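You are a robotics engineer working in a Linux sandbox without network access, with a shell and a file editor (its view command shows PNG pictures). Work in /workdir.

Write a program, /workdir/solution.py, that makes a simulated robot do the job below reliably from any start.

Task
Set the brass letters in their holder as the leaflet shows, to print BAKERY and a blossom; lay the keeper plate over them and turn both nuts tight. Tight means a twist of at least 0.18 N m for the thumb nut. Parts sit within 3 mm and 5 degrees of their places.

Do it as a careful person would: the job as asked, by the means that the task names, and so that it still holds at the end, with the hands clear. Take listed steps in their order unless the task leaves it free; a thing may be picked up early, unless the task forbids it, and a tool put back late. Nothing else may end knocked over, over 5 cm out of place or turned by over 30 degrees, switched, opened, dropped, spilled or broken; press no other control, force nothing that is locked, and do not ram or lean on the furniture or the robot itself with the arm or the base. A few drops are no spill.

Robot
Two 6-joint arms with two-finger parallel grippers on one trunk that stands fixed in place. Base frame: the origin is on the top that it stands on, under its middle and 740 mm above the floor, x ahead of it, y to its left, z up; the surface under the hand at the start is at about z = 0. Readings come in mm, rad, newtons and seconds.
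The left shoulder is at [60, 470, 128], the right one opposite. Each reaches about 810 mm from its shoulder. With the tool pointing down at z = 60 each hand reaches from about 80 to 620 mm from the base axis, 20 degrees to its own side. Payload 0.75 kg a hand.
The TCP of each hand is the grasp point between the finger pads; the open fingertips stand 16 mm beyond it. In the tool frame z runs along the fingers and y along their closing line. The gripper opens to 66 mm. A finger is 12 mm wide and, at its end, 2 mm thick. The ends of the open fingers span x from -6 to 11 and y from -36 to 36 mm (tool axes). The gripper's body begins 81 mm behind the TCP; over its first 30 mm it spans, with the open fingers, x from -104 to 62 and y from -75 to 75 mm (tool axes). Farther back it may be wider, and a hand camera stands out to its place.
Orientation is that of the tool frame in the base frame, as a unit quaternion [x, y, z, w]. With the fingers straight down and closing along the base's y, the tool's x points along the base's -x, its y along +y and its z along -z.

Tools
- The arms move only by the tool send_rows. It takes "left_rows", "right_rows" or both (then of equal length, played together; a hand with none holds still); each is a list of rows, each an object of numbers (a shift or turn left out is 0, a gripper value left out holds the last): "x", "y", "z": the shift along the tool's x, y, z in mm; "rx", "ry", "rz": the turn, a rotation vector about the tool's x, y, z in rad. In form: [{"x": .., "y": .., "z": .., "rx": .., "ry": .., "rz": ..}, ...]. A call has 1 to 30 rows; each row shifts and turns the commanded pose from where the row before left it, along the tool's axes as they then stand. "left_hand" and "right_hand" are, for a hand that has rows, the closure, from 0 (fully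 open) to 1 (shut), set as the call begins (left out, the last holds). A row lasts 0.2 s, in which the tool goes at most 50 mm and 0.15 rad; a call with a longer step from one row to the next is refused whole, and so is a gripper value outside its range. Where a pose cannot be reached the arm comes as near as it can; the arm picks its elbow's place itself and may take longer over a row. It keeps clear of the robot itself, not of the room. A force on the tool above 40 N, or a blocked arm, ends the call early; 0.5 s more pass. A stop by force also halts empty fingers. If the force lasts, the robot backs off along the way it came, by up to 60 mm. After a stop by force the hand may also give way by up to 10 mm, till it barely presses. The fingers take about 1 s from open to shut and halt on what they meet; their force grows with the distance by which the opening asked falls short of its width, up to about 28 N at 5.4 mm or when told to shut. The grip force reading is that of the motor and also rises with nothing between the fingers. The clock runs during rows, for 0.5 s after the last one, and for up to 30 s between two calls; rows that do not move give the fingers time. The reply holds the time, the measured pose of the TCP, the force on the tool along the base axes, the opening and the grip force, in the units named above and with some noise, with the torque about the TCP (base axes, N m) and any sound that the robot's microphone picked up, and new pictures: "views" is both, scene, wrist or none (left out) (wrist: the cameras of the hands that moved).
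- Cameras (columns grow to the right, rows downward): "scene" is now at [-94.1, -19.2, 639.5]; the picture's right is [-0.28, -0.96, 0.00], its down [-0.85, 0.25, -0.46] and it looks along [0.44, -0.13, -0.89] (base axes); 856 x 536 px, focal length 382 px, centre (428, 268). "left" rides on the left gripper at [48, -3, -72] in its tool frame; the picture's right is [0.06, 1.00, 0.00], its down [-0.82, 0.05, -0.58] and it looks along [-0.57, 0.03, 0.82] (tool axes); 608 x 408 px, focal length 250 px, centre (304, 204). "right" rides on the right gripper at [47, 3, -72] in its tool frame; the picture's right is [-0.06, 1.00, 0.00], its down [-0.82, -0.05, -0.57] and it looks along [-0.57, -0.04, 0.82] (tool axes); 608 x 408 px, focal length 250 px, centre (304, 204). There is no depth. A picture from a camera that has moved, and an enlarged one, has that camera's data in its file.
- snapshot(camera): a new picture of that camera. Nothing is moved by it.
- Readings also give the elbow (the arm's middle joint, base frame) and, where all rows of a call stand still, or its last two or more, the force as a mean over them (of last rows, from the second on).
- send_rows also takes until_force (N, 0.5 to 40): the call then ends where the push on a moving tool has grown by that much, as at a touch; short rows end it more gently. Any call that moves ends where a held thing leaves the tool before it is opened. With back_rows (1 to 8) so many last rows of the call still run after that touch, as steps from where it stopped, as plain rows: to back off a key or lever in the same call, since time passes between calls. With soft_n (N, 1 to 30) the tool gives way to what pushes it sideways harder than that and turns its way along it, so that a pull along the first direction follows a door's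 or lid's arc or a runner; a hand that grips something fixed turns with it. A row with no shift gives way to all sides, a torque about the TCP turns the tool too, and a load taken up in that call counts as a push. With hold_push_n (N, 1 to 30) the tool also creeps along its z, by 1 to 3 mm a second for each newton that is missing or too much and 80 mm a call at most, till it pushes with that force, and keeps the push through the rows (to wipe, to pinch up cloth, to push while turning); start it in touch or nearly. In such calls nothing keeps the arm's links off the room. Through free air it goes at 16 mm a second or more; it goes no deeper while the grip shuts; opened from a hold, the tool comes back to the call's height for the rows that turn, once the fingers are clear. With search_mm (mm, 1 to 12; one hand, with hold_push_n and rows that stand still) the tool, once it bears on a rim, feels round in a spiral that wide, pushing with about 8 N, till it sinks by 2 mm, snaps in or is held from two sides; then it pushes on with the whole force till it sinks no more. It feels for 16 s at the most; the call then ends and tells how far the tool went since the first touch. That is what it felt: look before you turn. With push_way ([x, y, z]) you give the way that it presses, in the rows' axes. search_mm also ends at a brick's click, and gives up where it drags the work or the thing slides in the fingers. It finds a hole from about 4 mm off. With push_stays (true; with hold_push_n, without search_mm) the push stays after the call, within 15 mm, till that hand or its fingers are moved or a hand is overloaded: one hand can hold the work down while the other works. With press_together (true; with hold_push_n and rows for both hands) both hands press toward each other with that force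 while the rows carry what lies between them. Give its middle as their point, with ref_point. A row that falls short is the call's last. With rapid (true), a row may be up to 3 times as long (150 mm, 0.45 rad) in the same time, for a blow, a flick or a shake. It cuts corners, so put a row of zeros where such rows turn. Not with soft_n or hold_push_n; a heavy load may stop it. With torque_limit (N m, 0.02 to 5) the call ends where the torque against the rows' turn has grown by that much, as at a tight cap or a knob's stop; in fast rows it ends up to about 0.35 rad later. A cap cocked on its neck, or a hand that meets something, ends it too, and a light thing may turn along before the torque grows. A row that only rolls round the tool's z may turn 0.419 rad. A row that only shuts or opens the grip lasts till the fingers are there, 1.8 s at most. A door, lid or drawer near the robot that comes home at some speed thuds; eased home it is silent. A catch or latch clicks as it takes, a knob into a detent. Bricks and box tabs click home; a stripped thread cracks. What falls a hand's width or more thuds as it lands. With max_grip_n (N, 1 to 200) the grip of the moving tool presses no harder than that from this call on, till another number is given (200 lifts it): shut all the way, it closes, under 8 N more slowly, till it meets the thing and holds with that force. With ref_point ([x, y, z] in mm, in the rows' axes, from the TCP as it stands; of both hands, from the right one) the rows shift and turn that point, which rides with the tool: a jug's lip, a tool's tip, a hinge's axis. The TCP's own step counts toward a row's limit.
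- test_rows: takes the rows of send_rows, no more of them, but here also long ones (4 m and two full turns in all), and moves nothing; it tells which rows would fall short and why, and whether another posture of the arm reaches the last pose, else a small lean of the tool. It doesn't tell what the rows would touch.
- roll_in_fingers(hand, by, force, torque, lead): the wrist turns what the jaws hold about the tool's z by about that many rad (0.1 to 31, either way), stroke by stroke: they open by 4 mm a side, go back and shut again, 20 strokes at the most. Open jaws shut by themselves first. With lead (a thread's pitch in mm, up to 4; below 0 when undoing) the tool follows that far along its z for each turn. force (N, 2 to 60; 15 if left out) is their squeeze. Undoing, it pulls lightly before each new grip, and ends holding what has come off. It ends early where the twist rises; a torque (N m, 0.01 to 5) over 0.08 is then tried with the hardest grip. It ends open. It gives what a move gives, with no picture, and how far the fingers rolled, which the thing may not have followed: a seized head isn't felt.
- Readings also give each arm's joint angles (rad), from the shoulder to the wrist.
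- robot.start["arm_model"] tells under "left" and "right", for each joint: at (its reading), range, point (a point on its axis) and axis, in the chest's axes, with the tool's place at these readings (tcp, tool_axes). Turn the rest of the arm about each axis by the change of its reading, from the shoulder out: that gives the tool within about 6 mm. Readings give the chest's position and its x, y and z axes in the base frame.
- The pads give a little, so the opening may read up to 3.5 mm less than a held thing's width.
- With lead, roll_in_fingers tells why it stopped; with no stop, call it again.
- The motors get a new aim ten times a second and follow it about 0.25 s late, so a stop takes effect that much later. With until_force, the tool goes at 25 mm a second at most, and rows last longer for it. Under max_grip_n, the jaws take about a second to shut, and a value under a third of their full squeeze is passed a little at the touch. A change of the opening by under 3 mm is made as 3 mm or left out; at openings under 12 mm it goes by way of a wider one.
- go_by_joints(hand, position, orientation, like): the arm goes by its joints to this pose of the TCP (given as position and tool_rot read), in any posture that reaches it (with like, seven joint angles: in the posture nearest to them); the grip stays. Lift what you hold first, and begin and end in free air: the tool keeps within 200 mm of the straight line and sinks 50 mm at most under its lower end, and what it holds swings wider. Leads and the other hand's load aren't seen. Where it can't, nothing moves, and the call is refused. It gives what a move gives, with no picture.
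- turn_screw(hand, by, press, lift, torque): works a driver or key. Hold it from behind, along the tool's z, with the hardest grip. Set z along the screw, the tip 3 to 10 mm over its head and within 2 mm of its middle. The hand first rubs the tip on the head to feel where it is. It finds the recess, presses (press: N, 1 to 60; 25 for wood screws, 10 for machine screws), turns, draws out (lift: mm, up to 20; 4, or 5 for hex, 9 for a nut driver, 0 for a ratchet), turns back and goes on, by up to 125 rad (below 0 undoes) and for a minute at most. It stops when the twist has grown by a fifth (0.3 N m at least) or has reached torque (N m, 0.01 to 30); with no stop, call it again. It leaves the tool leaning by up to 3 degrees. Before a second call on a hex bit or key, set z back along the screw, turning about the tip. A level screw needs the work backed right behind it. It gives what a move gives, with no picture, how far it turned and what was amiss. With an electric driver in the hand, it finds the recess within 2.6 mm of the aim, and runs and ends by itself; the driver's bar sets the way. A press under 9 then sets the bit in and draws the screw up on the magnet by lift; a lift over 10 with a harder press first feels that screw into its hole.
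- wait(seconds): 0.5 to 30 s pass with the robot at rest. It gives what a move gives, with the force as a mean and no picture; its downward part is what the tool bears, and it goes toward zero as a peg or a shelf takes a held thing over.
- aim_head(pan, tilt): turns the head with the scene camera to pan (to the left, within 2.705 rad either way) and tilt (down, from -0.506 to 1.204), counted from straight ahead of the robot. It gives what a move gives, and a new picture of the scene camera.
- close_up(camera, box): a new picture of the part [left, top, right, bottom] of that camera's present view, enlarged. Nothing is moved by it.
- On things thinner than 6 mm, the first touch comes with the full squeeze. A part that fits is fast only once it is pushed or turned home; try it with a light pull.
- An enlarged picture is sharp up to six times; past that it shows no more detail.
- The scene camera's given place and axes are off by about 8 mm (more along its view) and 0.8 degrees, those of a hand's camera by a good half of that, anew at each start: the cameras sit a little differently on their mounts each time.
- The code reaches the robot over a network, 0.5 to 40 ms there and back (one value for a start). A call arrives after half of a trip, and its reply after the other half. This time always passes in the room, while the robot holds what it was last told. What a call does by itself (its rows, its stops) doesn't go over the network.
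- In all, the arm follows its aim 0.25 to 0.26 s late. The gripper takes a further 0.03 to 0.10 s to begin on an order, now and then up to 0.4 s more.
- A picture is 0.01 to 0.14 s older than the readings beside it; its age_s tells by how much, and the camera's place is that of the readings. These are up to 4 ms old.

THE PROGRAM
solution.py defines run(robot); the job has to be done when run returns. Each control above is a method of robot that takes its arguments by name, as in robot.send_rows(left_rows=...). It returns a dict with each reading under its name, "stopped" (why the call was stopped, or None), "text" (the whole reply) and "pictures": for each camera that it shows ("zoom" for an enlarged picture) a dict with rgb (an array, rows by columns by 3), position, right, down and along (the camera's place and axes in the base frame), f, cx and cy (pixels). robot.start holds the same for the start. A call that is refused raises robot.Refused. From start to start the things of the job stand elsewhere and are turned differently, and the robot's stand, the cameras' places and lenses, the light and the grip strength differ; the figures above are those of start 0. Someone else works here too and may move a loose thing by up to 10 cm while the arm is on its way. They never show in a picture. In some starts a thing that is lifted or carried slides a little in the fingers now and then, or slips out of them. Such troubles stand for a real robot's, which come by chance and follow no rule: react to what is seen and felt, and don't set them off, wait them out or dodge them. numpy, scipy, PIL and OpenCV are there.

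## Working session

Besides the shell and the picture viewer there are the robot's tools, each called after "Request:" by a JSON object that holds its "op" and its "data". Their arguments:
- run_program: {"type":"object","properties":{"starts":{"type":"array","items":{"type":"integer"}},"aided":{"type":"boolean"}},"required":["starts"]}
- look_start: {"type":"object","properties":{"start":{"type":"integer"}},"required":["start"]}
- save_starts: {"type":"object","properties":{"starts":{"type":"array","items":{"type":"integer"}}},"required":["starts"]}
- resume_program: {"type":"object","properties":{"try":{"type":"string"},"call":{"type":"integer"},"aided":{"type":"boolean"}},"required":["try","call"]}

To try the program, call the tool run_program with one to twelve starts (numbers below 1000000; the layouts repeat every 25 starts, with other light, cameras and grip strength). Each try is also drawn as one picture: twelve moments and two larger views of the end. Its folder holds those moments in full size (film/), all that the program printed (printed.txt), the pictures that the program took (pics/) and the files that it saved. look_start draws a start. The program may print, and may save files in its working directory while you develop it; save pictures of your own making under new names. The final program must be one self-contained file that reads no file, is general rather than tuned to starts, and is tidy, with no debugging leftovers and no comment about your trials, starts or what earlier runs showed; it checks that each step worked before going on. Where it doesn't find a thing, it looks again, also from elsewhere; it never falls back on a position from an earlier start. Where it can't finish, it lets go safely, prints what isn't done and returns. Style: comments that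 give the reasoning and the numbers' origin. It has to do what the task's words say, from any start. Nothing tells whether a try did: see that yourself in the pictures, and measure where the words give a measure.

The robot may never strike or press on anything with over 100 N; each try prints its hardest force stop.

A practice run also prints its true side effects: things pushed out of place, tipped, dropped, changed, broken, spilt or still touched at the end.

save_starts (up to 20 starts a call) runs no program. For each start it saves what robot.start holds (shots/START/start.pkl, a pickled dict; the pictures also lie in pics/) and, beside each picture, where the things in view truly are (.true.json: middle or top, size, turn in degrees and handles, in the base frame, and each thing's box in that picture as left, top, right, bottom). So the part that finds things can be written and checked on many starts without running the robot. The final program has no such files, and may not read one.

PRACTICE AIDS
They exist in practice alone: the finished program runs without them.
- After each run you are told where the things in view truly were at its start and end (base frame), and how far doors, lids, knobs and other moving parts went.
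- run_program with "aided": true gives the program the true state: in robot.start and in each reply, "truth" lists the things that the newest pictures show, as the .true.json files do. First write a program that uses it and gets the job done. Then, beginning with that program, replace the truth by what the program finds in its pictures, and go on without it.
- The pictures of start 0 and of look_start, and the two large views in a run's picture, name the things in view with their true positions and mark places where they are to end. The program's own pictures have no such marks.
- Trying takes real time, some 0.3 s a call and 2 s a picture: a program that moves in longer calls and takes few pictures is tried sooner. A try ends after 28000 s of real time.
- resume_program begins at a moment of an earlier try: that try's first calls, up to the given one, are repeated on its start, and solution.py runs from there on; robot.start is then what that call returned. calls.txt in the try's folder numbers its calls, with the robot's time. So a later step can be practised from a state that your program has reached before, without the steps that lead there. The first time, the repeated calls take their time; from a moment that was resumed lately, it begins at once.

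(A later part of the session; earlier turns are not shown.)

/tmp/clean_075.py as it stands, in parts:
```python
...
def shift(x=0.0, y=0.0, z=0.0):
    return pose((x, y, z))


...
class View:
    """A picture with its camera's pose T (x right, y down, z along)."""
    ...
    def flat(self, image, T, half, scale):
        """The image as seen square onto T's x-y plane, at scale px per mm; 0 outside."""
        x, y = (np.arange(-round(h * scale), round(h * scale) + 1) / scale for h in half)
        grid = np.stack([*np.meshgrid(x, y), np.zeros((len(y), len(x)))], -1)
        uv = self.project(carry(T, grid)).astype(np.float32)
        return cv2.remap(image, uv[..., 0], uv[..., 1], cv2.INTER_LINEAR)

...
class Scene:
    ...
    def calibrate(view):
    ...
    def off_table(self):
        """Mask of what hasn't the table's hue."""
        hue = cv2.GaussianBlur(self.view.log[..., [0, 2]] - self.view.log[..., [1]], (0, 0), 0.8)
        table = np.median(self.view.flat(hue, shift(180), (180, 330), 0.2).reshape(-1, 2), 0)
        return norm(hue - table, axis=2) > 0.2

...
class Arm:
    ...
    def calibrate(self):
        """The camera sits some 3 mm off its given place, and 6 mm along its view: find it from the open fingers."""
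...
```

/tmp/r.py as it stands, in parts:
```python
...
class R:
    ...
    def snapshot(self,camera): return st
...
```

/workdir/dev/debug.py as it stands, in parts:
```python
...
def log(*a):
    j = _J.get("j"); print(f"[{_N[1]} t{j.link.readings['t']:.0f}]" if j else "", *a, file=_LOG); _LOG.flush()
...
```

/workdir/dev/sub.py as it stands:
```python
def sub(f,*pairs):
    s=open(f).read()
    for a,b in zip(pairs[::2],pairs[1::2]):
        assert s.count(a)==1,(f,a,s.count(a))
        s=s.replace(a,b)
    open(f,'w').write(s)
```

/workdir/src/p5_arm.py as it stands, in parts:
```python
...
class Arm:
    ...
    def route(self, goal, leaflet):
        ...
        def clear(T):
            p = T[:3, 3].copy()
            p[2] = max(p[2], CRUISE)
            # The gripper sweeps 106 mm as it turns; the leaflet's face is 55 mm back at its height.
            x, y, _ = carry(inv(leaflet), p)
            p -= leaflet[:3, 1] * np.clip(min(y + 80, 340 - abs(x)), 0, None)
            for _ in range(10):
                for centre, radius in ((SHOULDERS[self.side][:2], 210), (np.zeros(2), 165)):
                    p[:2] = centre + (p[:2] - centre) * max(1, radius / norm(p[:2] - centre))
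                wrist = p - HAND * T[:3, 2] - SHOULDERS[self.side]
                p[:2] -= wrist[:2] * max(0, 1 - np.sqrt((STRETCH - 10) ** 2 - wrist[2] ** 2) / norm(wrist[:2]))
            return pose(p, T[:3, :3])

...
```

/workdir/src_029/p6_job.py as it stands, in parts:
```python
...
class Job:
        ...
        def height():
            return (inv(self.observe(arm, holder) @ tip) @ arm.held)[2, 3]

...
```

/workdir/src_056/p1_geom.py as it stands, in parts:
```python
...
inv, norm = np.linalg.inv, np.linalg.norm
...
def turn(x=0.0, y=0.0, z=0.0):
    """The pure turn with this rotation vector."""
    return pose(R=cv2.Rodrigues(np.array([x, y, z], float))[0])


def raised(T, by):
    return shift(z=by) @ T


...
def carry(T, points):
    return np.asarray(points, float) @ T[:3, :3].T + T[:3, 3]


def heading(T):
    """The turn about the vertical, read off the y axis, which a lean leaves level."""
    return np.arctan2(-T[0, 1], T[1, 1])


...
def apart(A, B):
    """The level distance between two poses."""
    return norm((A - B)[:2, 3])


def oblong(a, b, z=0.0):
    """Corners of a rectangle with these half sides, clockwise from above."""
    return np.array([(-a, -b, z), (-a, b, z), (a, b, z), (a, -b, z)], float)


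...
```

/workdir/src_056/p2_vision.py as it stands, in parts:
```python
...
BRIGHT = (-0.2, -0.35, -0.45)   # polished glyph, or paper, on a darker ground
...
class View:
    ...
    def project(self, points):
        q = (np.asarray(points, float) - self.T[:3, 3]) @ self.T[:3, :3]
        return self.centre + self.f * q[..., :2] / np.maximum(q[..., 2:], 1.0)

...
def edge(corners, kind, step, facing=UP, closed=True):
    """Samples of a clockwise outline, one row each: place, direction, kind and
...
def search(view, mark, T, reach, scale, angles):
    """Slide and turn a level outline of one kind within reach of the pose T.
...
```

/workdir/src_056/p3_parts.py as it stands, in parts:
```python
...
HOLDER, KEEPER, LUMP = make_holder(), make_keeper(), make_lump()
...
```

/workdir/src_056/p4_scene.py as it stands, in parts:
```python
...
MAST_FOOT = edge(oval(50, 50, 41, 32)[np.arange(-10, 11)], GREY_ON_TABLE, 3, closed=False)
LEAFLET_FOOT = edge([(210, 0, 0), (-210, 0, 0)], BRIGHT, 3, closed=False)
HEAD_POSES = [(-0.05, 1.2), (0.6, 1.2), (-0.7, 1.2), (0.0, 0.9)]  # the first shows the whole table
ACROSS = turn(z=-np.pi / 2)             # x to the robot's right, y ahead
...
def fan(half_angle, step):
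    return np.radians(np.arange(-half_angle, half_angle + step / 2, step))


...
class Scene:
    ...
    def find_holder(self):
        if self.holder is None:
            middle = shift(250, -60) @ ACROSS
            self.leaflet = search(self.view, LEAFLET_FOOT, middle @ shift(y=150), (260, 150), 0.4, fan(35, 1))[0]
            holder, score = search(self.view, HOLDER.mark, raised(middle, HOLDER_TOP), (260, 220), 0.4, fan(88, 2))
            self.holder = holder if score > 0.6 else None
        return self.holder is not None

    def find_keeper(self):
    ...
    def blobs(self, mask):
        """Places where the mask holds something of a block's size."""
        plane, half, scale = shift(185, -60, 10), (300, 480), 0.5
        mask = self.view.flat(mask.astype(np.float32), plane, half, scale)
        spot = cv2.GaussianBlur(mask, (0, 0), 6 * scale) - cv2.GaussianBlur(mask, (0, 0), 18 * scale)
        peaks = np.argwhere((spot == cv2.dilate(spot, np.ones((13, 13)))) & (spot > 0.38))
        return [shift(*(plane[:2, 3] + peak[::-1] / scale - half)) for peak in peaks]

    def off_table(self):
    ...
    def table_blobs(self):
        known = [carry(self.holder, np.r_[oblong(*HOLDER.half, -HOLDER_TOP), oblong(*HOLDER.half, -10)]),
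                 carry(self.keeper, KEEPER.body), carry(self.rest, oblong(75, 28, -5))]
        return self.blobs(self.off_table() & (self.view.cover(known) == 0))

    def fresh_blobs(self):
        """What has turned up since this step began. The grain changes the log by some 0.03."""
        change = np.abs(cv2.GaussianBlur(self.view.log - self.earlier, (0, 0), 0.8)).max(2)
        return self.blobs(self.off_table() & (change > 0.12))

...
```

View /workdir/pics/a.png

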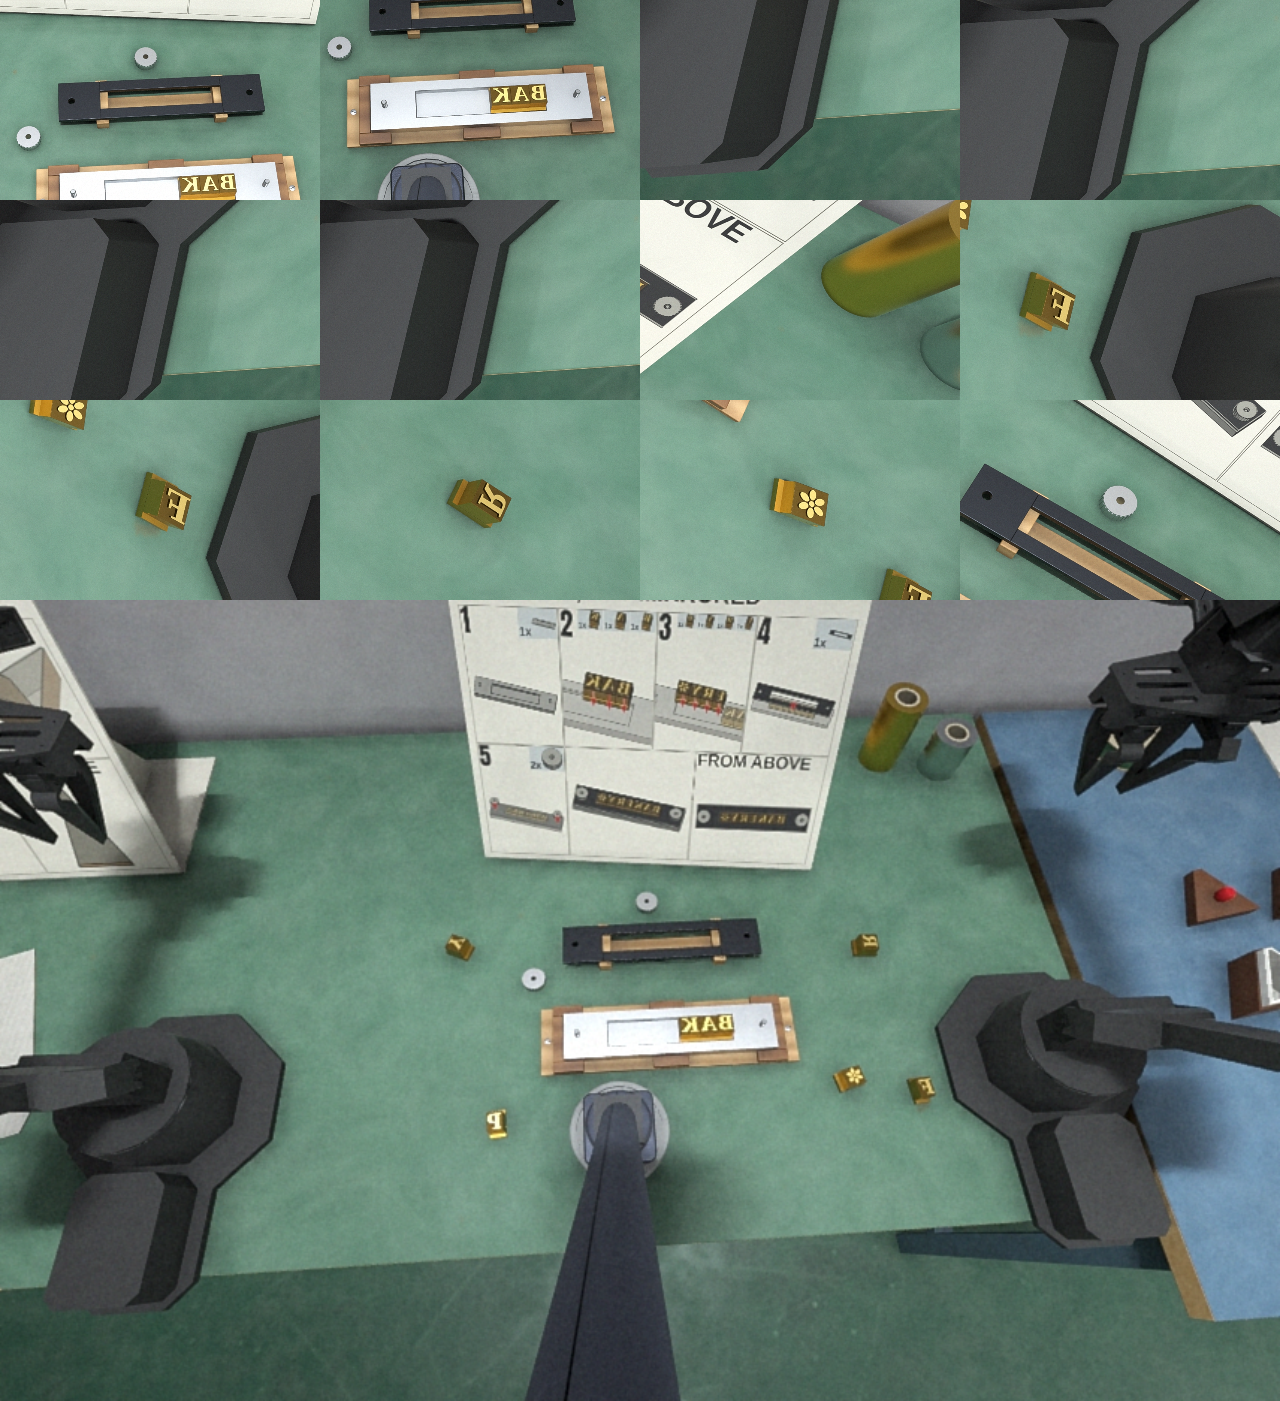

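```bash
cd /workdir && cat > solution.py <<'E'
import numpy as np
def run(robot):
    r=robot.start
    print(r['text'][:1500])
    robot.aim_head(pan=-0.7,tilt=1.2)
    robot.snapshot(camera='right')
E
sed -n 400,452p runs/075_start1029/calls.txt | tr '\n' ';'
```

```text
400 443.4 s close_up;401 448.6 s close_up;402 449.3 s close_up;403 455.1 s close_up;404 455.9 s close_up;405 463.5 s aim_head;406 463.5 s close_up;407 464.3 s close_up;408 465.0 s close_up;409 465.7 s close_up;410 466.4 s close_up;411 467.1 s close_up;412 467.2 s close_up;413 467.2 s close_up;414 467.9 s close_up;415 468.6 s close_up;416 469.3 s close_up;417 470.0 s close_up;418 472.6 s aim_head;419 472.7 s close_up;420 473.4 s close_up;421 474.1 s close_up;422 474.8 s close_up;423 475.6 s close_up;424 475.6 s close_up;425 475.7 s close_up;426 476.4 s close_up;427 477.0 s close_up;428 477.7 s close_up;429 478.5 s close_up;430 480.6 s aim_head;431 480.7 s close_up;432 481.4 s close_up;433 482.2 s close_up;434 482.9 s close_up;435 483.7 s close_up;436 483.7 s close_up;437 484.4 s close_up;438 485.1 s close_up;439 485.2 s close_up;440 485.9 s close_up;441 486.6 s close_up;442 487.5 s test_rows;443 488.3 s test_rows;444 489.1 s test_rows;445 489.9 s test_rows;446 489.9 s test_rows;447 495.6 s send_rows;448 496.4 s send_rows;449 501.9 s send_rows;450 503.8 s send_rows;451 505.0 s aim_head;452 506.7 s close_up;
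```

Request:
{"op": "resume_program", "data": {"try": "075_start1029", "call": 448, "aided": true}}

```text
start 1029: the program ran to its end; ended at 498 s after 2 calls; force stops 1, the hardest at 40 N; side effects: type e on the floor; type leaflet is still touched; picture: runs/078_start1029/film.png
truly, at the start (base frame, mm): letter b block middle [64.0, 183.0, 12.0], turned 141.0 degrees; letter a block middle [285.0, -376.0, 12.0], turned -165.0 degrees; letter k block middle [6.0, 84.0, 12.0], turned 52.0 degrees; letter e block middle [-66.0, 266.0, 12.0], turned 14.0 degrees; letter r block middle [208.0, -307.0, 12.0], turned 176.0 degrees; letter y block middle [232.0, 182.0, 12.0], turned 156.0 degrees; blossom block middle [46.0, -255.0, 12.0], turned -167.0 degrees; keeper plate middle [225.0, -60.0, 17.0], turned -90.0 degrees; thumb nut middle [187.0, 93.0, 5.0], turned -57.0 degrees; thumb nut middle [285.0, -47.0, 5.0], turned -77.0 degrees; leaflet middle [440.0, -62.0, 133.0], turned -96.0 degrees; keeper rest middle [225.0, -60.0, 7.0], turned -90.0 degrees; type holder middle [110.0, -60.0, 20.0], turned -90.0 degrees; gold foil reel middle [510.0, -390.0, 50.0], turned 90.0 degrees; silver foil reel middle [490.0, -470.0, 30.0], turned 90.0 degrees; letter p block middle [20.0, 130.0, 12.0], turned -86.0 degrees
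truly, at the end (base frame, mm): letter b block middle [110.0, -121.0, 26.0], turned -90.0 degrees; letter a block middle [109.0, -102.0, 26.0], turned -90.0 degrees; letter k block middle [109.0, -81.0, 26.0], turned -90.0 degrees; letter e block middle [45.0, 678.0, -731.0], turned -50.0 degrees; letter r block middle [208.0, -307.0, 12.0], turned 176.0 degrees; letter y block middle [232.0, 182.0, 12.0], turned 156.0 degrees; blossom block middle [46.0, -255.0, 12.0], turned -167.0 degrees; keeper plate middle [225.0, -60.0, 17.0], turned -90.0 degrees; thumb nut middle [187.0, 93.0, 5.0], turned -57.0 degrees; thumb nut middle [285.0, -47.0, 5.0], turned -77.0 degrees; gold foil reel middle [510.0, -390.0, 50.0], turned 90.0 degrees; leaflet middle [524.0, -51.0, 144.0], turned -90.0 degrees; silver foil reel middle [490.0, -470.0, 30.0], turned 90.0 degrees; keeper rest middle [225.0, -60.0, 7.0], turned -90.0 degrees; type holder middle [110.0, -61.0, 20.0], turned -90.0 degrees; letter f block middle [30.0, -330.0, 12.0], turned -85.0 degrees
truly, parts that move: cake slice blank right side turns from 90 (shut) to 0 (open) degrees: -0 at the start, -0 to -0 on the way, -0 at the end
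t: 496.4
left_position: [264.8, 470.1, 211.5]
left_tool_rot: [-0.001, 1.0, 0.01, -0.023]
left_ft_force: [-0.4, 0.5, 1.2]
left_mean force: [0.04, 0.59, 0.13]
left_torque: [0.01, 0.02, 0.0]
left_gripper_width: 40.9
left_finger_force: 0.0
left_joint angles: [0.019, -0.48, 0.0, 2.086, -0.021, 1.583, 0.021]
left_elbow: [-26.1, 472.1, 421.9]
right_position: [412.6, -257.7, 102.7]
right_tool_rot: [0.082, 0.929, 0.047, -0.357]
right_ft_force: [-3.0, -1.9, 0.6]
right_mean force: [-30.04, -7.03, 22.43]
right_torque: [0.08, -0.12, -0.02]
right_gripper_width: 50.4
right_finger_force: 0.0
right_joint angles: [0.363, 0.649, 0.0, 1.194, 0.403, 1.922, 0.553]
right_elbow: [274.3, -389.1, 330.7]
right joints allow a turn about the tool's z of: [2.443, -3.491]
chest position: [-0.0, -0.1, 128.0]
chest axes: [[1.0, 0.0001, 0.0], [-0.0001, 1.0, 0.0], [0.0, 0.0, 1.0]]
head pan, tilt: [0.0, 0.902]
stops so far: 1, the hardest at 40 N
stopped in row 1 (right hand): the force on the tool passed its limit at 40 N (the readings are from after the stop); the commanded pose is now the measured one
```

```bash
cd /workdir && cp /tmp/clean_075.py solution.py && cat > dev/fb.py <<'E'
import sys,glob,json,cv2,numpy as np
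sys.path.insert(0,'/tmp'); import clean_075 as S
def load(f):
    j=json.load(open(f[:-4]+'.json')); j['rgb']=cv2.imread(f)[...,::-1]; return j
def spots(sc,mask,thr):
    plane, half, scale = S.shift(185, -60, 10), (300, 480), 0.5
    mask = sc.view.flat(mask.astype(np.float32), plane, half, scale)
    spot = cv2.GaussianBlur(mask, (0, 0), 6 * scale) - cv2.GaussianBlur(mask, (0, 0), 18 * scale)
    peaks = np.argwhere((spot == cv2.dilate(spot, np.ones((13, 13)))) & (spot > thr))
    return [(*(plane[:2, 3] + p[::-1] / scale - half), spot[tuple(p)]) for p in peaks]
d=sys.argv[1]
fs=sorted(glob.glob(d+'/pics/*_scene.png'),key=lambda f:int(f.split('/')[-1].split('_')[0]))
sc=S.Scene(None); first=None; prev=None
for f in fs:
    v=S.View(load(f))
    if first is None:
        if v.T[2,2]>-0.92: continue
        first=v.T.copy(); cor=S.Scene.calibrate(v)
    if np.abs(v.T-first)[:3,:3].max()>0.02: continue
    v.T=v.T@cor; sc.view=v
    odd=lambda L:' '.join(f'({x:.0f},{y:.0f}){s:.2f}' for x,y,s in L if x>390 or abs(y)>370 or x<-90)
    print(f.split('/')[-1][:4],'L',odd(spots(sc,sc.off_table(),0.34)))
    if prev is not None:
        ch=np.abs(cv2.GaussianBlur(v.log - prev, (0, 0), 0.8)).max(2)
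        print('     F',odd(spots(sc,sc.off_table()&(ch>0.12),0.25)))
    if int(f.split('/')[-1].split('_')[0])<=int(sys.argv[2]): prev=v.log
E
python dev/fb.py runs/075_start1029 201 | cut -c1-250
```

```text
016_ L (485,-384)0.64 (287,-378)0.59 (-89,420)0.46 (-21,420)0.35 (137,420)0.40
064_ L (485,-384)0.63 (287,-378)0.59 (-91,420)0.47 (-67,420)0.46 (-23,420)0.36 (137,420)0.40
     F (65,-540)0.27
101_ L (485,-384)0.63 (287,-378)0.60 (-109,420)0.44 (-87,420)0.46 (-21,420)0.35 (137,420)0.40
     F 
132_ L (485,-384)0.63 (-101,420)0.47 (-67,420)0.42 (-23,420)0.35 (137,420)0.40
     F 
166_ L (485,-384)0.62 (-83,420)0.46 (-23,420)0.36 (137,420)0.40
     F 
201_ L (485,-384)0.63 (-81,420)0.45 (-49,420)0.40 (137,420)0.40
     F 
227_ L (485,-384)0.62 (-99,420)0.47 (-65,420)0.44 (-23,420)0.36 (137,420)0.40
     F 
329_ L (485,-384)0.63 (-85,420)0.46 (-23,420)0.36 (137,420)0.40
     F 
371_ L (485,-384)0.63 (-97,420)0.46 (-63,420)0.42 (-23,420)0.36 (137,420)0.40
     F (123,-540)0.29 (51,-528)0.26 (-11,-466)0.29 (-19,-446)0.32 (7,-442)0.26 (27,-418)0.26 (485,-380)0.55 (417,-266)0.42 (419,-230)0.26 (429,-166)0.30 (393,-164)0.26 (429,-132)0.32 (399,-128)0.40 (439,-70)0.27 (443,-52)0.28 (453,-22)0.31 (451,36)0.
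425_ L (485,-386)0.61 (-115,420)0.46 (-71,420)0.44 (-23,420)0.37 (137,420)0.40
     F (107,-504)0.28 (-9,-466)0.25 (7,-442)0.27 (485,-394)0.42 (415,-268)0.40 (421,-218)0.30 (429,-166)0.27 (429,-130)0.33 (399,-128)0.36 (431,-90)0.28 (439,-68)0.28 (449,-36)0.31 (459,-6)0.30
482_ L (485,-386)0.63 (393,-240)0.37 (415,160)0.37 (-101,420)0.45 (-57,420)0.44 (-23,420)0.35 (137,420)0.40
     F (-15,-464)0.27 (485,-394)0.43 (485,-252)0.29 (411,-246)0.41 (455,-244)0.33 (395,-240)0.41 (401,-132)0.35 (403,-88)0.36 (441,34)0.32 (413,68)0.46 (461,82)0.35 (435,142)0.37 (485,160)0.30
532_ L (485,-386)0.63 (393,-240)0.38 (415,160)0.37 (-115,420)0.43 (-73,420)0.47 (-23,420)0.36 (137,420)0.40
     F (485,-252)0.29 (411,-246)0.41 (455,-244)0.32 (395,-240)0.41 (401,-134)0.34 (403,-90)0.35 (441,32)0.32 (413,66)0.46 (461,82)0.35 (435,140)0.37 (485,158)0.27 (415,168)0.27
583_ L (485,-384)0.63 (393,-240)0.36 (415,160)0.37 (-85,420)0.44 (-69,420)0.45 (-21,420)0.35 (137,420)0.40
     F (-11,-466)0.27 (485,-398)0.25 (485,-374)0.43 (485,-252)0.28 (409,-244)0.42 (455,-244)0.33 (395,-190)0.27 (401,-132)0.35 (461,-116)0.26 (401,-90)0.37 (439,32)0.33 (411,66)0.48 (461,82)0.36 (433,140)0.39 (485,162)0.29
631_ L (485,-386)0.63 (393,-240)0.36 (415,160)0.37 (-95,420)0.47 (-65,420)0.46 (137,420)0.40
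     F (485,-372)0.25 (485,-252)0.29 (409,-244)0.42 (455,-244)0.33 (395,-180)0.27 (401,-132)0.33 (401,-88)0.36 (439,32)0.33 (411,66)0.47 (461,82)0.35 (433,140)0.39 (485,158)0.28
681_ L (485,-386)0.61 (393,-240)0.37 (415,160)0.37 (-97,420)0.47 (-61,420)0.45 (-21,420)0.35 (139,420)0.40
     F (485,-252)0.28 (411,-246)0.42 (455,-244)0.33 (401,-132)0.33 (401,-88)0.35 (441,32)0.32 (411,68)0.46 (461,82)0.35 (435,142)0.38 (485,160)0.29
727_ L (485,-386)0.63 (393,-240)0.38 (413,160)0.37 (-109,420)0.45 (-77,420)0.45 (-21,420)0.35 (137,420)0.40
     F (47,-540)0.26 (5,-444)0.28 (485,-378)0.44 (485,-252)0.28 (413,-246)0.40 (455,-244)0.32 (395,-240)0.40 (395,-194)0.27 (405,-132)0.31 (403,-88)0.35 (443,32)0.32 (415,68)0.43 (463,82)0.34 (437,142)0.36 (485,160)0.28
780_ L (485,-386)0.63 (393,-240)0.37 (415,160)0.37 (-115,420)0.43 (-87,420)0.44 (-63,420)0.43 (-23,420)0.35 (137,420)0.40
     F (37,-478)0.27 (485,-394)0.33 (485,-374)0.31 (485,-252)0.28 (413,-246)0.40 (455,-244)0.32 (395,-240)0.40 (403,-132)0.32 (401,-90)0.34 (443,32)0.32 (413,66)0.45 (463,82)0.35 (435,142)0.38 (485,160)0.28
```

```bash
cd /workdir && for k in 016 201 227 329 371 425 482 532; do cat runs/075_start1029/pics/${k}_scene.json; echo; done; python - <<'E'
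import cv2,numpy as np
d='runs/075_start1029/pics/'
g=lambda k: np.log(cv2.imread(d+f'{k}_scene.png',0).astype(np.float32)+8)
for k in ('016','227','329','371','425','482'):
    print(k,cv2.phaseCorrelate(g('201')[:300,200:700],g(k)[:300,200:700]))
E
```

```text
{"position": [-100.4, -3.0, 632.4], "right": [-0.0509, -0.9987, 0.0], "down": [-0.9308, 0.0474, -0.3624], "along": [0.3619, -0.0184, -0.932], "f": 385.9, "cx": 428.0, "cy": 268.0, "age_s": 0.053}
{"position": [-100.4, -3.0, 632.4], "right": [-0.0509, -0.9987, 0.0], "down": [-0.9308, 0.0475, -0.3624], "along": [0.3619, -0.0185, -0.932], "f": 385.9, "cx": 428.0, "cy": 268.0, "age_s": 0.049}
{"position": [-100.4, -3.0, 632.4], "right": [-0.0509, -0.9987, 0.0], "down": [-0.9308, 0.0475, -0.3624], "along": [0.3619, -0.0185, -0.932], "f": 385.9, "cx": 428.0, "cy": 268.0, "age_s": 0.049}
{"position": [-100.4, -3.0, 632.5], "right": [-0.0503, -0.9987, 0.0], "down": [-0.9308, 0.0469, -0.3625], "along": [0.3621, -0.0182, -0.932], "f": 385.9, "cx": 428.0, "cy": 268.0, "age_s": 0.024}
{"position": [-100.2, -2.9, 632.6], "right": [-0.0489, -0.9988, 0.0], "down": [-0.9301, 0.0455, -0.3644], "along": [0.364, -0.0178, -0.9312], "f": 385.9, "cx": 428.0, "cy": 268.0, "age_s": 0.04}
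{"position": [-100.3, -2.9, 632.5], "right": [-0.0497, -0.9988, 0.0], "down": [-0.9303, 0.0463, -0.3638], "along": [0.3634, -0.0181, -0.9315], "f": 385.9, "cx": 428.0, "cy": 268.0, "age_s": 0.04}
{"position": [-100.3, -2.9, 632.5], "right": [-0.0493, -0.9988, 0.0], "down": [-0.9307, 0.0459, -0.3629], "along": [0.3625, -0.0179, -0.9318], "f": 385.9, "cx": 428.0, "cy": 268.0, "age_s": 0.04}
{"position": [-100.4, -3.1, 632.5], "right": [-0.052, -0.9986, 0.0], "down": [-0.9307, 0.0484, -0.3626], "along": [0.3621, -0.0188, -0.9319], "f": 385.9, "cx": 428.0, "cy": 268.0, "age_s": 0.056}
016 ((0.008742178563693415, -0.0027521131227388196), 0.9074088741048177)
227 ((0.008559148366117597, -0.007879179995455843), 0.9628941991170248)
329 ((0.15429188500789337, 0.05306299601650721), 0.9529016503651937)
371 ((0.7228336074973072, 1.1894027168456773), 0.9231018249511719)
425 ((0.3573452556293546, 0.7968731395779116), 0.9370710382588704)
482 ((0.2898032704878233, 0.28570499292561635), 0.3843116390991211)
```

```bash
cd /workdir && cp -r src src_075 && cat dev/sub.py && python - <<'E'
exec(open('dev/sub.py').read())
import glob
print(glob.glob('src/*.py'))
E
grep -n "def cover" -B3 src/*.py | head; grep -n "self.earlier\|firsts\|def blobs\|def table_blobs\|leaflet is 420" src/*.py
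```

```text
def sub(f,*pairs):
    s=open(f).read()
    for a,b in zip(pairs[::2],pairs[1::2]):
        assert s.count(a)==1,(f,a,s.count(a))
        s=s.replace(a,b)
    open(f,'w').write(s)
['src/p6_job.py', 'src/p3_parts.py', 'src/p5_arm.py', 'src/p4_scene.py', 'src/p2_vision.py', 'src/p0_head.py', 'src/p1_geom.py']
src/p2_vision.py-48-        uv = self.project(carry(T, grid)).astype(np.float32)
src/p2_vision.py-49-        return cv2.remap(image, uv[..., 0], uv[..., 1], cv2.INTER_LINEAR)
src/p2_vision.py-50-
src/p2_vision.py:51:    def cover(self, bodies):
src/p4_scene.py:65:        self.firsts, self.earlier = {}, None  # the first picture of each state of the work, and of the present one
src/p4_scene.py:78:                self.earlier = self.firsts.setdefault((len(self.seated), self.covered, len(self.nuts)), self.view.log)
src/p4_scene.py:162:    def blobs(self, mask):
src/p4_scene.py:176:    def table_blobs(self):
src/p4_scene.py:183:        change = np.abs(cv2.GaussianBlur(self.view.log - self.earlier, (0, 0), 0.8)).max(2)
src/p4_scene.py:265:        # The leaflet is 420 x 282 and leans back by 20 degrees.
```

```bash
cd /workdir && python - <<'E'
exec(open('dev/sub.py').read())
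sub('src/p2_vision.py','''    def cover(self, bodies):''','''    def turned(self, image, T):
        """An image that this camera took at the pose T, a slight turn away, as it would show now."""
        K = np.array([(self.f, 0, self.centre[0]), (0, self.f, self.centre[1]), (0, 0, 1)])
        return cv2.warpPerspective(image, K @ self.T[:3, :3].T @ T[:3, :3] @ inv(K), (self.width, self.height))

    def cover(self, bodies):''')
sub('src/p4_scene.py',
'''                self.earlier = self.firsts.setdefault((len(self.seated), self.covered, len(self.nuts)), self.view.log)
''','''                state = len(self.seated), self.covered, len(self.nuts)
                self.earlier = self.firsts.setdefault(state, (self.view.log, self.view.T))
''',
'''self.view.log - self.earlier, (0, 0), 0.8)''','''self.view.log - self.view.turned(*self.earlier), (0, 0), 0.8)''',
'''        peaks = np.argwhere((spot == cv2.dilate(spot, np.ones((13, 13)))) & (spot > 0.38))
        return [shift(*(plane[:2, 3] + peak[::-1] / scale - half)) for peak in peaks]
''','''        peaks = (spot == cv2.dilate(spot, np.ones((13, 13)))) & (spot > 0.38)
        # A peak on the border is something large that is cut off there.
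        return [shift(*(plane[:2, 3] + (at[::-1] + 1) / scale - half)) for at in np.argwhere(peaks[1:-1, 1:-1])]
''',
'''                 carry(self.keeper, KEEPER.body), carry(self.rest, oblong(75, 28, -5))]
''','''                 carry(self.keeper, KEEPER.body), carry(self.rest, oblong(75, 28, -5)),
                 carry(self.leaflet @ LEAFLET_FACE, oblong(*LEAFLET))]
''',
'''        # The leaflet is 420 x 282 and leans back by 20 degrees.
        boxes.append((self.leaflet @ turn(x=-0.35) @ shift(0, 20, 141), (210, 20, 141), 15))
''','''        boxes.append((self.leaflet @ LEAFLET_FACE @ shift(z=-20), (*LEAFLET, 20), 15))
''',
'''LEAFLET_FOOT = edge([(210, 0, 0), (-210, 0, 0)], BRIGHT, 3, closed=False)
''','''LEAFLET = 210, 141                      # half sides; it leans back by 20 degrees from its lower edge
LEAFLET_FACE = turn(x=np.radians(70)) @ shift(y=LEAFLET[1])
LEAFLET_FOOT = edge([(LEAFLET[0], 0, 0), (-LEAFLET[0], 0, 0)], BRIGHT, 3, closed=False)
''')
E
./build.sh && awk 'length>120' solution.py; python - <<'E'
import sys; sys.path.insert(0,'/workdir')
import solution as S, numpy as np
np.set_printoptions(precision=1,suppress=True)
a=S.turn(x=-0.35)@S.shift(0,20,141); b=S.LEAFLET_FACE@S.shift(z=-20)
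A=S.carry(a,np.r_[S.oblong(210,20,-141),S.oblong(210,20,141)]); B=S.carry(b,np.r_[S.oblong(210,141,-20),S.oblong(210,141,20)])
print(np.array(sorted(map(tuple,A.round()))));print(np.array(sorted(map(tuple,B.round()))))
E
cat dev/sv.py | head -60
```

```text
1612 lines
[[-210.    0.    0.]
 [-210.   38.  -14.]
 [-210.   97.  265.]
 [-210.  134.  251.]
 [ 210.    0.    0.]
 [ 210.   38.  -14.]
 [ 210.   97.  265.]
 [ 210.  134.  251.]]
[[-210.    0.    0.]
 [-210.   38.  -14.]
 [-210.   96.  265.]
 [-210.  134.  251.]
 [ 210.    0.    0.]
 [ 210.   38.  -14.]
 [ 210.   96.  265.]
 [ 210.  134.  251.]]
import sys,glob,re
from PIL import Image
# sv.py run_start:call ...  -> the holder zoom of the survey that ended at that call
def names(d,call,k=2):
    sv=[int(m.group(1)) for m in re.finditer(r'^\[(\d+) t\d+\] SURVEY',open(f'runs/{d}/log.txt').read(),re.M)]
    i=min(range(len(sv)),key=lambda i:abs(sv[i]-call))
    fs=sorted(glob.glob(f'runs/{d}/pics/*.png'),key=lambda f:int(f.split('/')[-1].split('_')[0]))
    sc=[j for j,f in enumerate(fs) if f.endswith('scene.png')][1:]
    return fs[sc[i]+k]
if __name__=='__main__':
    full='-f' in sys.argv
    A=[a.split(':') for a in sys.argv[1:] if ':' in a]
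    ims=[Image.open(names(a[0],int(a[1]),0 if full else 2)).convert('RGB') for a in A]
    if not full: ims=[i.crop((78,148,778,388)) for i in ims]
    w,h=ims[0].size; cols=min(len(ims),2); rows=-(-len(ims)//cols)
    im=Image.new('RGB',(w*cols,h*rows))
    for i,x in enumerate(ims): im.paste(x,((i%cols)*w,(i//cols)*h))
    im.save('pics/a.png')
```

```bash
cd /workdir && cat > dev/fb2.py <<'E'
import sys,glob,json,cv2,re,numpy as np
sys.path.insert(0,'/tmp'); sys.path.insert(0,'/workdir'); import clean_075 as O, solution as S
def load(f):
    j=json.load(open(f[:-4]+'.json')); j['rgb']=cv2.imread(f)[...,::-1]; return j
def scenes(d):
    fs=sorted(glob.glob(d+'/pics/*_scene.png'),key=lambda f:int(f.split('/')[-1].split('_')[0]))
    return [f for f in fs if abs(json.load(open(f[:-4]+'.json'))['along'][1]+0.018)<0.01 and json.load(open(f[:-4]+'.json'))['along'][2]<-0.92]
P=lambda L:[tuple(b[:2,3].round().astype(int).tolist()) for b in L]
def setup(M,f):
    sc=M.Scene(None); sc.view=M.View(load(f)); sc.correction=M.Scene.calibrate(sc.view); sc.view.T=sc.view.T@sc.correction
    sc.zoom=lambda T,z: sc.view
    sc.find_holder(); sc.find_keeper(); return sc
if sys.argv[1]=='fresh':
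    fs=scenes('runs/075_start1029'); sc=setup(S,fs[0])
    for f in fs[5:]:
        sc.view=S.View(load(f)); sc.view.T=sc.view.T@sc.correction
        if '201' in f: sc.earlier=(sc.view.log,sc.view.T)
        print(f[-13:-10],P(sc.fresh_blobs()),P(sc.table_blobs()))
else:
    for d in sorted(sum((glob.glob(f'runs/{k}_start*') for k in sys.argv[1:]),[])):
        fs=scenes(d)
        if not fs: print(d,'none'); continue
        sc=setup(S,fs[0]); new=sc.table_blobs()
        so=O.Scene(None); so.__dict__.update(sc.__dict__); old=so.table_blobs()
        print(d[5:],'leaflet',sc.leaflet[:2,3].round(),len(new),'gone',P([b for b in old if all(S.apart(b,n)>3 for n in new)]),'new',P([b for b in new if all(S.apart(b,n)>3 for n in old)]),'odd',[p for p in P(new) if p[0]>360 or abs(p[1])>395 or p[0]<-80])
E
python dev/fb2.py fresh; python dev/fb2.py 060 062 075
```

```text
201 [] [(29, -330), (209, -308), (47, -256), (285, -46), (187, 92), (17, 130), (233, 182), (-65, 266)]
227 [] [(29, -330), (209, -308), (47, -256), (285, -46), (187, 92), (17, 130), (233, 182)]
329 [] [(29, -330), (209, -308), (47, -254), (285, -46), (187, 92), (19, 132), (233, 182)]
371 [] [(29, -330), (209, -308), (47, -256), (285, -46), (187, 92), (19, 130), (233, 182)]
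425 [] [(29, -330), (209, -308), (47, -256), (285, -46), (187, 92), (19, 130), (233, 182)]
482 [(411, -246), (395, -240), (413, 68)] [(29, -330), (209, -308), (47, -256), (285, -46), (187, 92), (19, 130), (233, 182)]
532 [(411, -246), (395, -240), (413, 68)] [(29, -330), (209, -308), (47, -256), (285, -46), (187, 92), (17, 130), (233, 182)]
583 [(411, -246), (413, 68)] [(29, -330), (209, -308), (47, -254), (285, -46), (187, 92), (17, 130), (233, 182)]
631 [(411, -246), (395, -240), (411, 66), (433, 140)] [(29, -330), (209, -308), (47, -256), (285, -46), (187, 94), (17, 130), (233, 182)]
681 [(411, -246), (395, -240), (411, 66)] [(29, -330), (209, -308), (47, -256), (285, -46), (187, 92), (19, 130), (233, 182)]
727 [(411, -246), (395, -240), (413, 66)] [(29, -330), (209, -308), (47, -256), (285, -46), (187, 92), (19, 130), (233, 182)]
780 [(411, -246), (395, -240), (413, 66)] [(29, -330), (209, -308), (47, -256), (285, -46), (187, 92), (17, 130), (233, 182)]Traceback (most recent call last):
  File "/workdir/dev/fb2.py", line 23, in <module>
    sc=setup(S,fs[0]); new=sc.table_blobs()
                           ~~~~~~~~~~~~~~^^
  File "/workdir/solution.py", line 622, in table_blobs
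    known = [carry(self.holder, np.r_[oblong(*HOLDER.half, -HOLDER_TOP), oblong(*HOLDER.half, -10)]),
             ~~~~~^^^^^^^^^^^^^^^^^^^^^^^^^^^^^^^^^^^^^^^^^^^^^^^^^^^^^^^^^^^^^^^^^^^^^^^^^^^^^^^^^^
  File "/workdir/solution.py", line 53, in carry
    return np.asarray(points, float) @ T[:3, :3].T + T[:3, 3]
                                       ~^^^^^^^^
TypeError: 'NoneType' object is not subscriptable
```

```bash
cd /workdir && sed -i "s|    return \[f for f in fs if abs|    return [f for f in fs if '000_' not in f and abs|" dev/fb2.py && ls runs/060_start123/pics | head -5; python - <<'E'
import re
s=open('/workdir/dev/fb2.py').read()
s=s.replace("    sc.find_holder(); sc.find_keeper(); return sc","    return sc if sc.find_holder() and sc.find_keeper() else None")
s=s.replace("sc=setup(S,fs[0]); new=","sc=setup(S,fs[0])\n        if sc is None: print(d,fs[0],'??'); continue\n        new=")
open('/workdir/dev/fb2.py','w').write(s)
E
python dev/fb2.py 060 062 075
```

```text
000_left.json
000_left.png
000_right.json
000_right.png
000_scene.json
runs/060_start123 runs/060_start123/pics/011_scene.png ??
060_start125 leaflet [ 388. -150.] 11 gone [(-97, 420), (-69, 420), (137, 420)] new [] odd [(221, -476)]
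060_start126 leaflet [418. -85.] 11 gone [(-107, 420), (-73, 420), (137, 420)] new [] odd []
060_start127 leaflet [ 350. -192.] 11 gone [(331, 10), (-101, 420), (-69, 420), (137, 420)] new [] odd []
060_start128 leaflet [ 400. -192.] 11 gone [(383, 10), (-91, 420), (-71, 420), (137, 420)] new [] odd []
060_start129 leaflet [348. -55.] 11 gone [(485, -384), (-109, 420), (-73, 420), (137, 420)] new [] odd []
060_start130 leaflet [322. -82.] 10 gone [(485, -434), (293, 114), (-103, 420), (-71, 420), (137, 420)] new [] odd [(193, -502)]
060_start131 leaflet [410. -32.] 12 gone [(393, 170), (-115, 420), (-83, 420), (137, 420)] new [] odd []
060_start132 leaflet [405. -55.] 13 gone [(-105, 420), (-81, 420), (137, 420)] new [(365, -18)] odd [(365, -18)]
060_start133 leaflet [345. -68.] 11 gone [(485, -386), (325, 130), (-115, 420), (-75, 420), (137, 420)] new [] odd []
060_start134 leaflet [432. -22.] 12 gone [(-101, 420), (139, 420)] new [] odd [(303, -424)]
060_start135 leaflet [ 382. -100.] 11 gone [(-79, 420), (137, 420)] new [] odd []
062_start136 leaflet [ 355. -108.] 12 gone [(365, 92), (-91, 420), (137, 420)] new [] odd [(-97, -370)]
062_start137 leaflet [418. -70.] 11 gone [(405, 128), (-93, 420), (135, 420)] new [] odd [(363, -154)]
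runs/062_start138 none
062_start139 leaflet [ 382. -128.] 12 gone [(377, 70), (-95, 420), (-67, 420), (137, 420)] new [] odd []
062_start140 leaflet [ 345. -110.] 11 gone [(-105, 420), (-83, 420), (137, 420)] new [] odd []
062_start141 leaflet [395. -22.] 11 gone [(-101, 420), (-71, 420), (137, 420)] new [] odd [(215, -452)]
062_start142 leaflet [ 395. -122.] 11 gone [(409, 76), (-75, 420), (137, 420)] new [] odd []
062_start143 leaflet [ 405. -125.] 11 gone [(417, 72), (-67, 420), (137, 420)] new [] odd []
062_start144 leaflet [418. -45.] 12 gone [(-69, 420), (137, 420)] new [] odd [(217, -396), (431, -354), (415, -342)]
062_start145 leaflet [392. -85.] 11 gone [(369, 120), (-95, 420), (-75, 420), (137, 420)] new [] odd []
062_start146 leaflet [ 418. -168.] 11 gone [(435, 32), (-97, 420), (-71, 420), (137, 420)] new [] odd []
062_start147 leaflet [410. -98.] 11 gone [(-99, 420), (-75, 420), (137, 420)] new [] odd [(215, -466)]
075_start1018 leaflet [ 405. -125.] 11 gone [(417, 72), (-91, 420), (137, 420)] new [] odd []
075_start1029 leaflet [348. -55.] 11 gone [(485, -384), (-89, 420), (137, 420)] new [] odd []
075_start1188 leaflet [ 302. -148.] 10 gone [(485, -440), (299, 52), (-105, 420), (-79, 420), (135, 420)] new [] odd []
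075_start138 leaflet [ 302. -148.] 10 gone [(485, -442), (299, 52), (-97, 420), (-61, 420), (137, 420)] new [] odd []
```

```bash
cd /workdir && python - <<'E'
import sys; sys.argv=['x','zzz']
exec(open('dev/fb2.py').read())
ims=[]
for d in ('runs/060_start123','runs/060_start132','runs/062_start144','runs/062_start137'):
    fs=scenes(d); print(d,[f.split('/')[-1] for f in fs[:3]], [f.split('/')[-1] for f in sorted(glob.glob(d+'/pics/*scene.png'))[:4]])
    sc=S.Scene(None); sc.view=S.View(load(fs[0])); sc.correction=S.Scene.calibrate(sc.view); sc.view.T=sc.view.T@sc.correction
    sc.zoom=lambda T,z: sc.view
    h=sc.find_holder(); k=sc.find_keeper(); print(h,k)
    im=sc.view.rgb[...,::-1].copy()
    cv2.polylines(im,[sc.view.project(S.carry(sc.leaflet@S.LEAFLET_FACE,S.oblong(*S.LEAFLET))).astype(np.int32)],True,(0,0,255))
    if h and k:
        for b in sc.table_blobs(): cv2.circle(im,tuple(sc.view.project(b[:3,3]+(0,0,10)).astype(int)),13,(255,0,255))
    ims.append(im[:420,130:770])
cv2.imwrite('pics/a.png',np.vstack([np.hstack(ims[:2]),np.hstack(ims[2:])]))
E
```

```text
runs/060_start123 ['011_scene.png', '063_scene.png', '080_scene.png'] ['000_scene.png', '011_scene.png', '012_scene.png', '063_scene.png']
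False True
runs/060_start132 ['011_scene.png', '063_scene.png', '100_scene.png'] ['000_scene.png', '011_scene.png', '063_scene.png', '100_scene.png']
True True
runs/062_start144 ['011_scene.png', '061_scene.png', '092_scene.png'] ['000_scene.png', '011_scene.png', '061_scene.png', '092_scene.png']
True True
runs/062_start137 ['011_scene.png', '062_scene.png', '094_scene.png'] ['000_scene.png', '011_scene.png', '062_scene.png', '094_scene.png']
True True
```

View /workdir/pics/a.png

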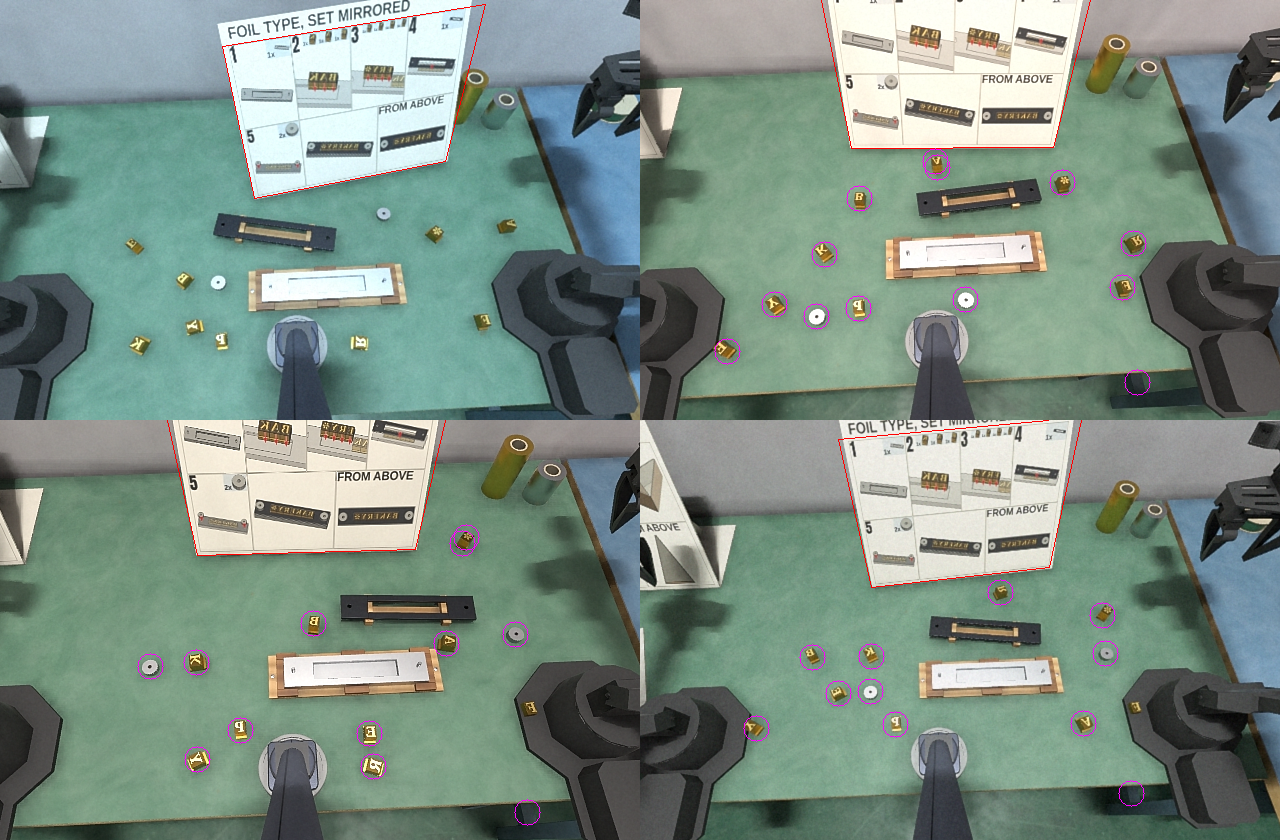

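```bash
cd /workdir && cat runs/062_start144/printed.txt runs/060_start123/printed.txt; cat > dev/fb3.py <<'E'
import sys; A=sys.argv[1:]; sys.argv=['x','zzz']
exec(open('dev/fb2.py').read())
out=[]
for d in sorted(sum((glob.glob(f'runs/{k}_start*') for k in A),[])):
    fs=scenes(d)
    if not fs: continue
    v=S.View(load(fs[0])); v.T=v.T@S.Scene.calibrate(v)
    middle = S.shift(250, -60) @ S.ACROSS
    T,s=S.search(v, S.HOLDER.mark, S.raised(middle, S.HOLDER_TOP), (260, 220), 0.4, S.fan(88, 2))
    out.append((round(s,2),d[5:],T[:2,3].round().tolist(),round(float(np.degrees(S.heading(T))),1)))
for o in sorted(out)[:12]: print(o)
print(len(out),np.median([o[0] for o in out]))
E
python dev/fb3.py 052 056 060 062 075
```

```text
Done.
Trying again: the B is not where it was.
Trying again: the right arm stopped in row 4 (right hand): the held thing left the tool.
Done.
(0.57, '060_start123', [108.0, -60.0], -88.0)
(0.77, '056_start121', [160.0, -110.0], -90.0)
(0.79, '056_start118', [160.0, -110.0], -90.0)
(0.79, '060_start125', [160.0, -110.0], -90.0)
(0.82, '056_start120', [160.0, -110.0], -90.0)
(0.83, '056_start122', [160.0, -110.0], -90.0)
(0.83, '062_start137', [160.0, -110.0], -90.0)
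(0.83, '062_start140', [110.0, -60.0], -90.0)
(0.83, '075_start1029', [110.0, -60.0], -90.0)
(0.84, '062_start147', [160.0, -110.0], -90.0)
(0.85, '052_start103', [160.0, -110.0], -90.0)
(0.85, '052_start106', [160.0, -60.0], -90.0)
51 0.88
```

```bash
cd /workdir && cat > dev/fb4.py <<'E'
import sys; A=sys.argv[1:]; sys.argv=['x','zzz']
exec(open('dev/fb2.py').read())
out=[]
for d in sorted(sum((glob.glob(f'runs/{k}_start*') for k in A),[])):
    fs=scenes(d)
    if not fs: continue
    p=load(fs[0]); v=S.View(p); v.T=v.T@S.Scene.calibrate(v)
    middle = S.shift(250, -60) @ S.ACROSS
    T,s=S.search(v, S.HOLDER.mark, S.raised(middle, S.HOLDER_TOP), (260, 220), 0.4, S.fan(88, 2))
    m=v.cover([S.carry(T,np.r_[S.oblong(145,42,-21),S.oblong(145,42,0)])])
    p['rgb']=cv2.inpaint(np.ascontiguousarray(p['rgb']),m,3,cv2.INPAINT_TELEA); v=S.View(p,v.T)
    T,s2=S.search(v, S.HOLDER.mark, S.raised(middle, S.HOLDER_TOP), (260, 220), 0.4, S.fan(88, 2))
    out.append((round(s2,2),round(s,2),d[5:],T[:2,3].round().tolist()))
for o in sorted(out)[-6:]: print(o)
print([o for o in out if '123' in o[2]])
E
python dev/fb4.py 056 060 062; python - <<'E'
import sys; sys.argv=['x','zzz']
exec(open('/workdir/dev/fb2.py').read())
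import os; os.chdir('/workdir')
for f in scenes('runs/062_start144')[:9]:
    sc=setup(S,f); print(f[-14:],[p for p in P(sc.table_blobs()) if p[0]>380])
E
```

```text
(0.36, 0.87, '056_start116', [348.0, -98.0])
(0.36, 0.89, '056_start113', [255.0, -60.0])
(0.36, 0.89, '060_start127', [305.0, -170.0])
(0.37, 0.86, '062_start141', [345.0, -115.0])
(0.38, 0.86, '062_start143', [362.0, -45.0])
(0.45, 0.86, '062_start136', [315.0, -12.0])
[(0.32, 0.57, '060_start123', [452.0, 125.0])]
/011_scene.png [(431, -354), (415, -342)]
/061_scene.png [(431, -354), (415, -342)]
/092_scene.png [(431, -354), (415, -342)]
/124_scene.png [(431, -354), (415, -342)]
/155_scene.png [(431, -354), (415, -342)]
/183_scene.png [(431, -354), (415, -342)]
/212_scene.png [(431, -354), (415, -342)]
/251_scene.png [(431, -354), (415, -342)]
/283_scene.png [(431, -354), (415, -342)]
```

```bash
cd /workdir && python - <<'E'
exec(open('dev/sub.py').read())
sub('src/p5_arm.py',
'''            # The gripper sweeps 106 mm as it turns; the leaflet's face is 55 mm back at its height.
            x, y, _ = carry(inv(leaflet), p)
            p -= leaflet[:3, 1] * np.clip(min(y + 80, 340 - abs(x)), 0, None)
''','''            # The gripper's body, 100 mm behind the TCP, sweeps 106 mm; the leaflet is 55 mm back at its height.
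            x, y, _ = carry(inv(leaflet), [p, p - 100 * T[:3, 2]]).T
            p -= leaflet[:3, 1] * max(0, *np.minimum(y + 80, 340 - np.abs(x)))
''')
sub('src/p4_scene.py',
'''        boxes.append((self.leaflet @ LEAFLET_FACE @ shift(z=-20), (*LEAFLET, 20), 15))
''','''        boxes.append((self.leaflet @ LEAFLET_FACE @ shift(z=-100), (*LEAFLET, 100), 15))  # with all behind it
''',
'self.holder = holder if score > 0.6 else None','self.holder = holder if score > 0.5 else None')
E
grep -n "tall = " -A2 src/p6_job.py; ./build.sh; awk 'length>120' solution.py
```

```text
392:        tall = [box for box in self.scene.obstacles() if box[1][2] > 50]
393-        runs = itertools.groupby(outward - np.arange(0.4, 5.9, 0.1),
394-                                 lambda a: room_for(arm, stud @ turn(z=a) @ grasp(NUT), OPEN, tall) > 0)
1612 lines
```

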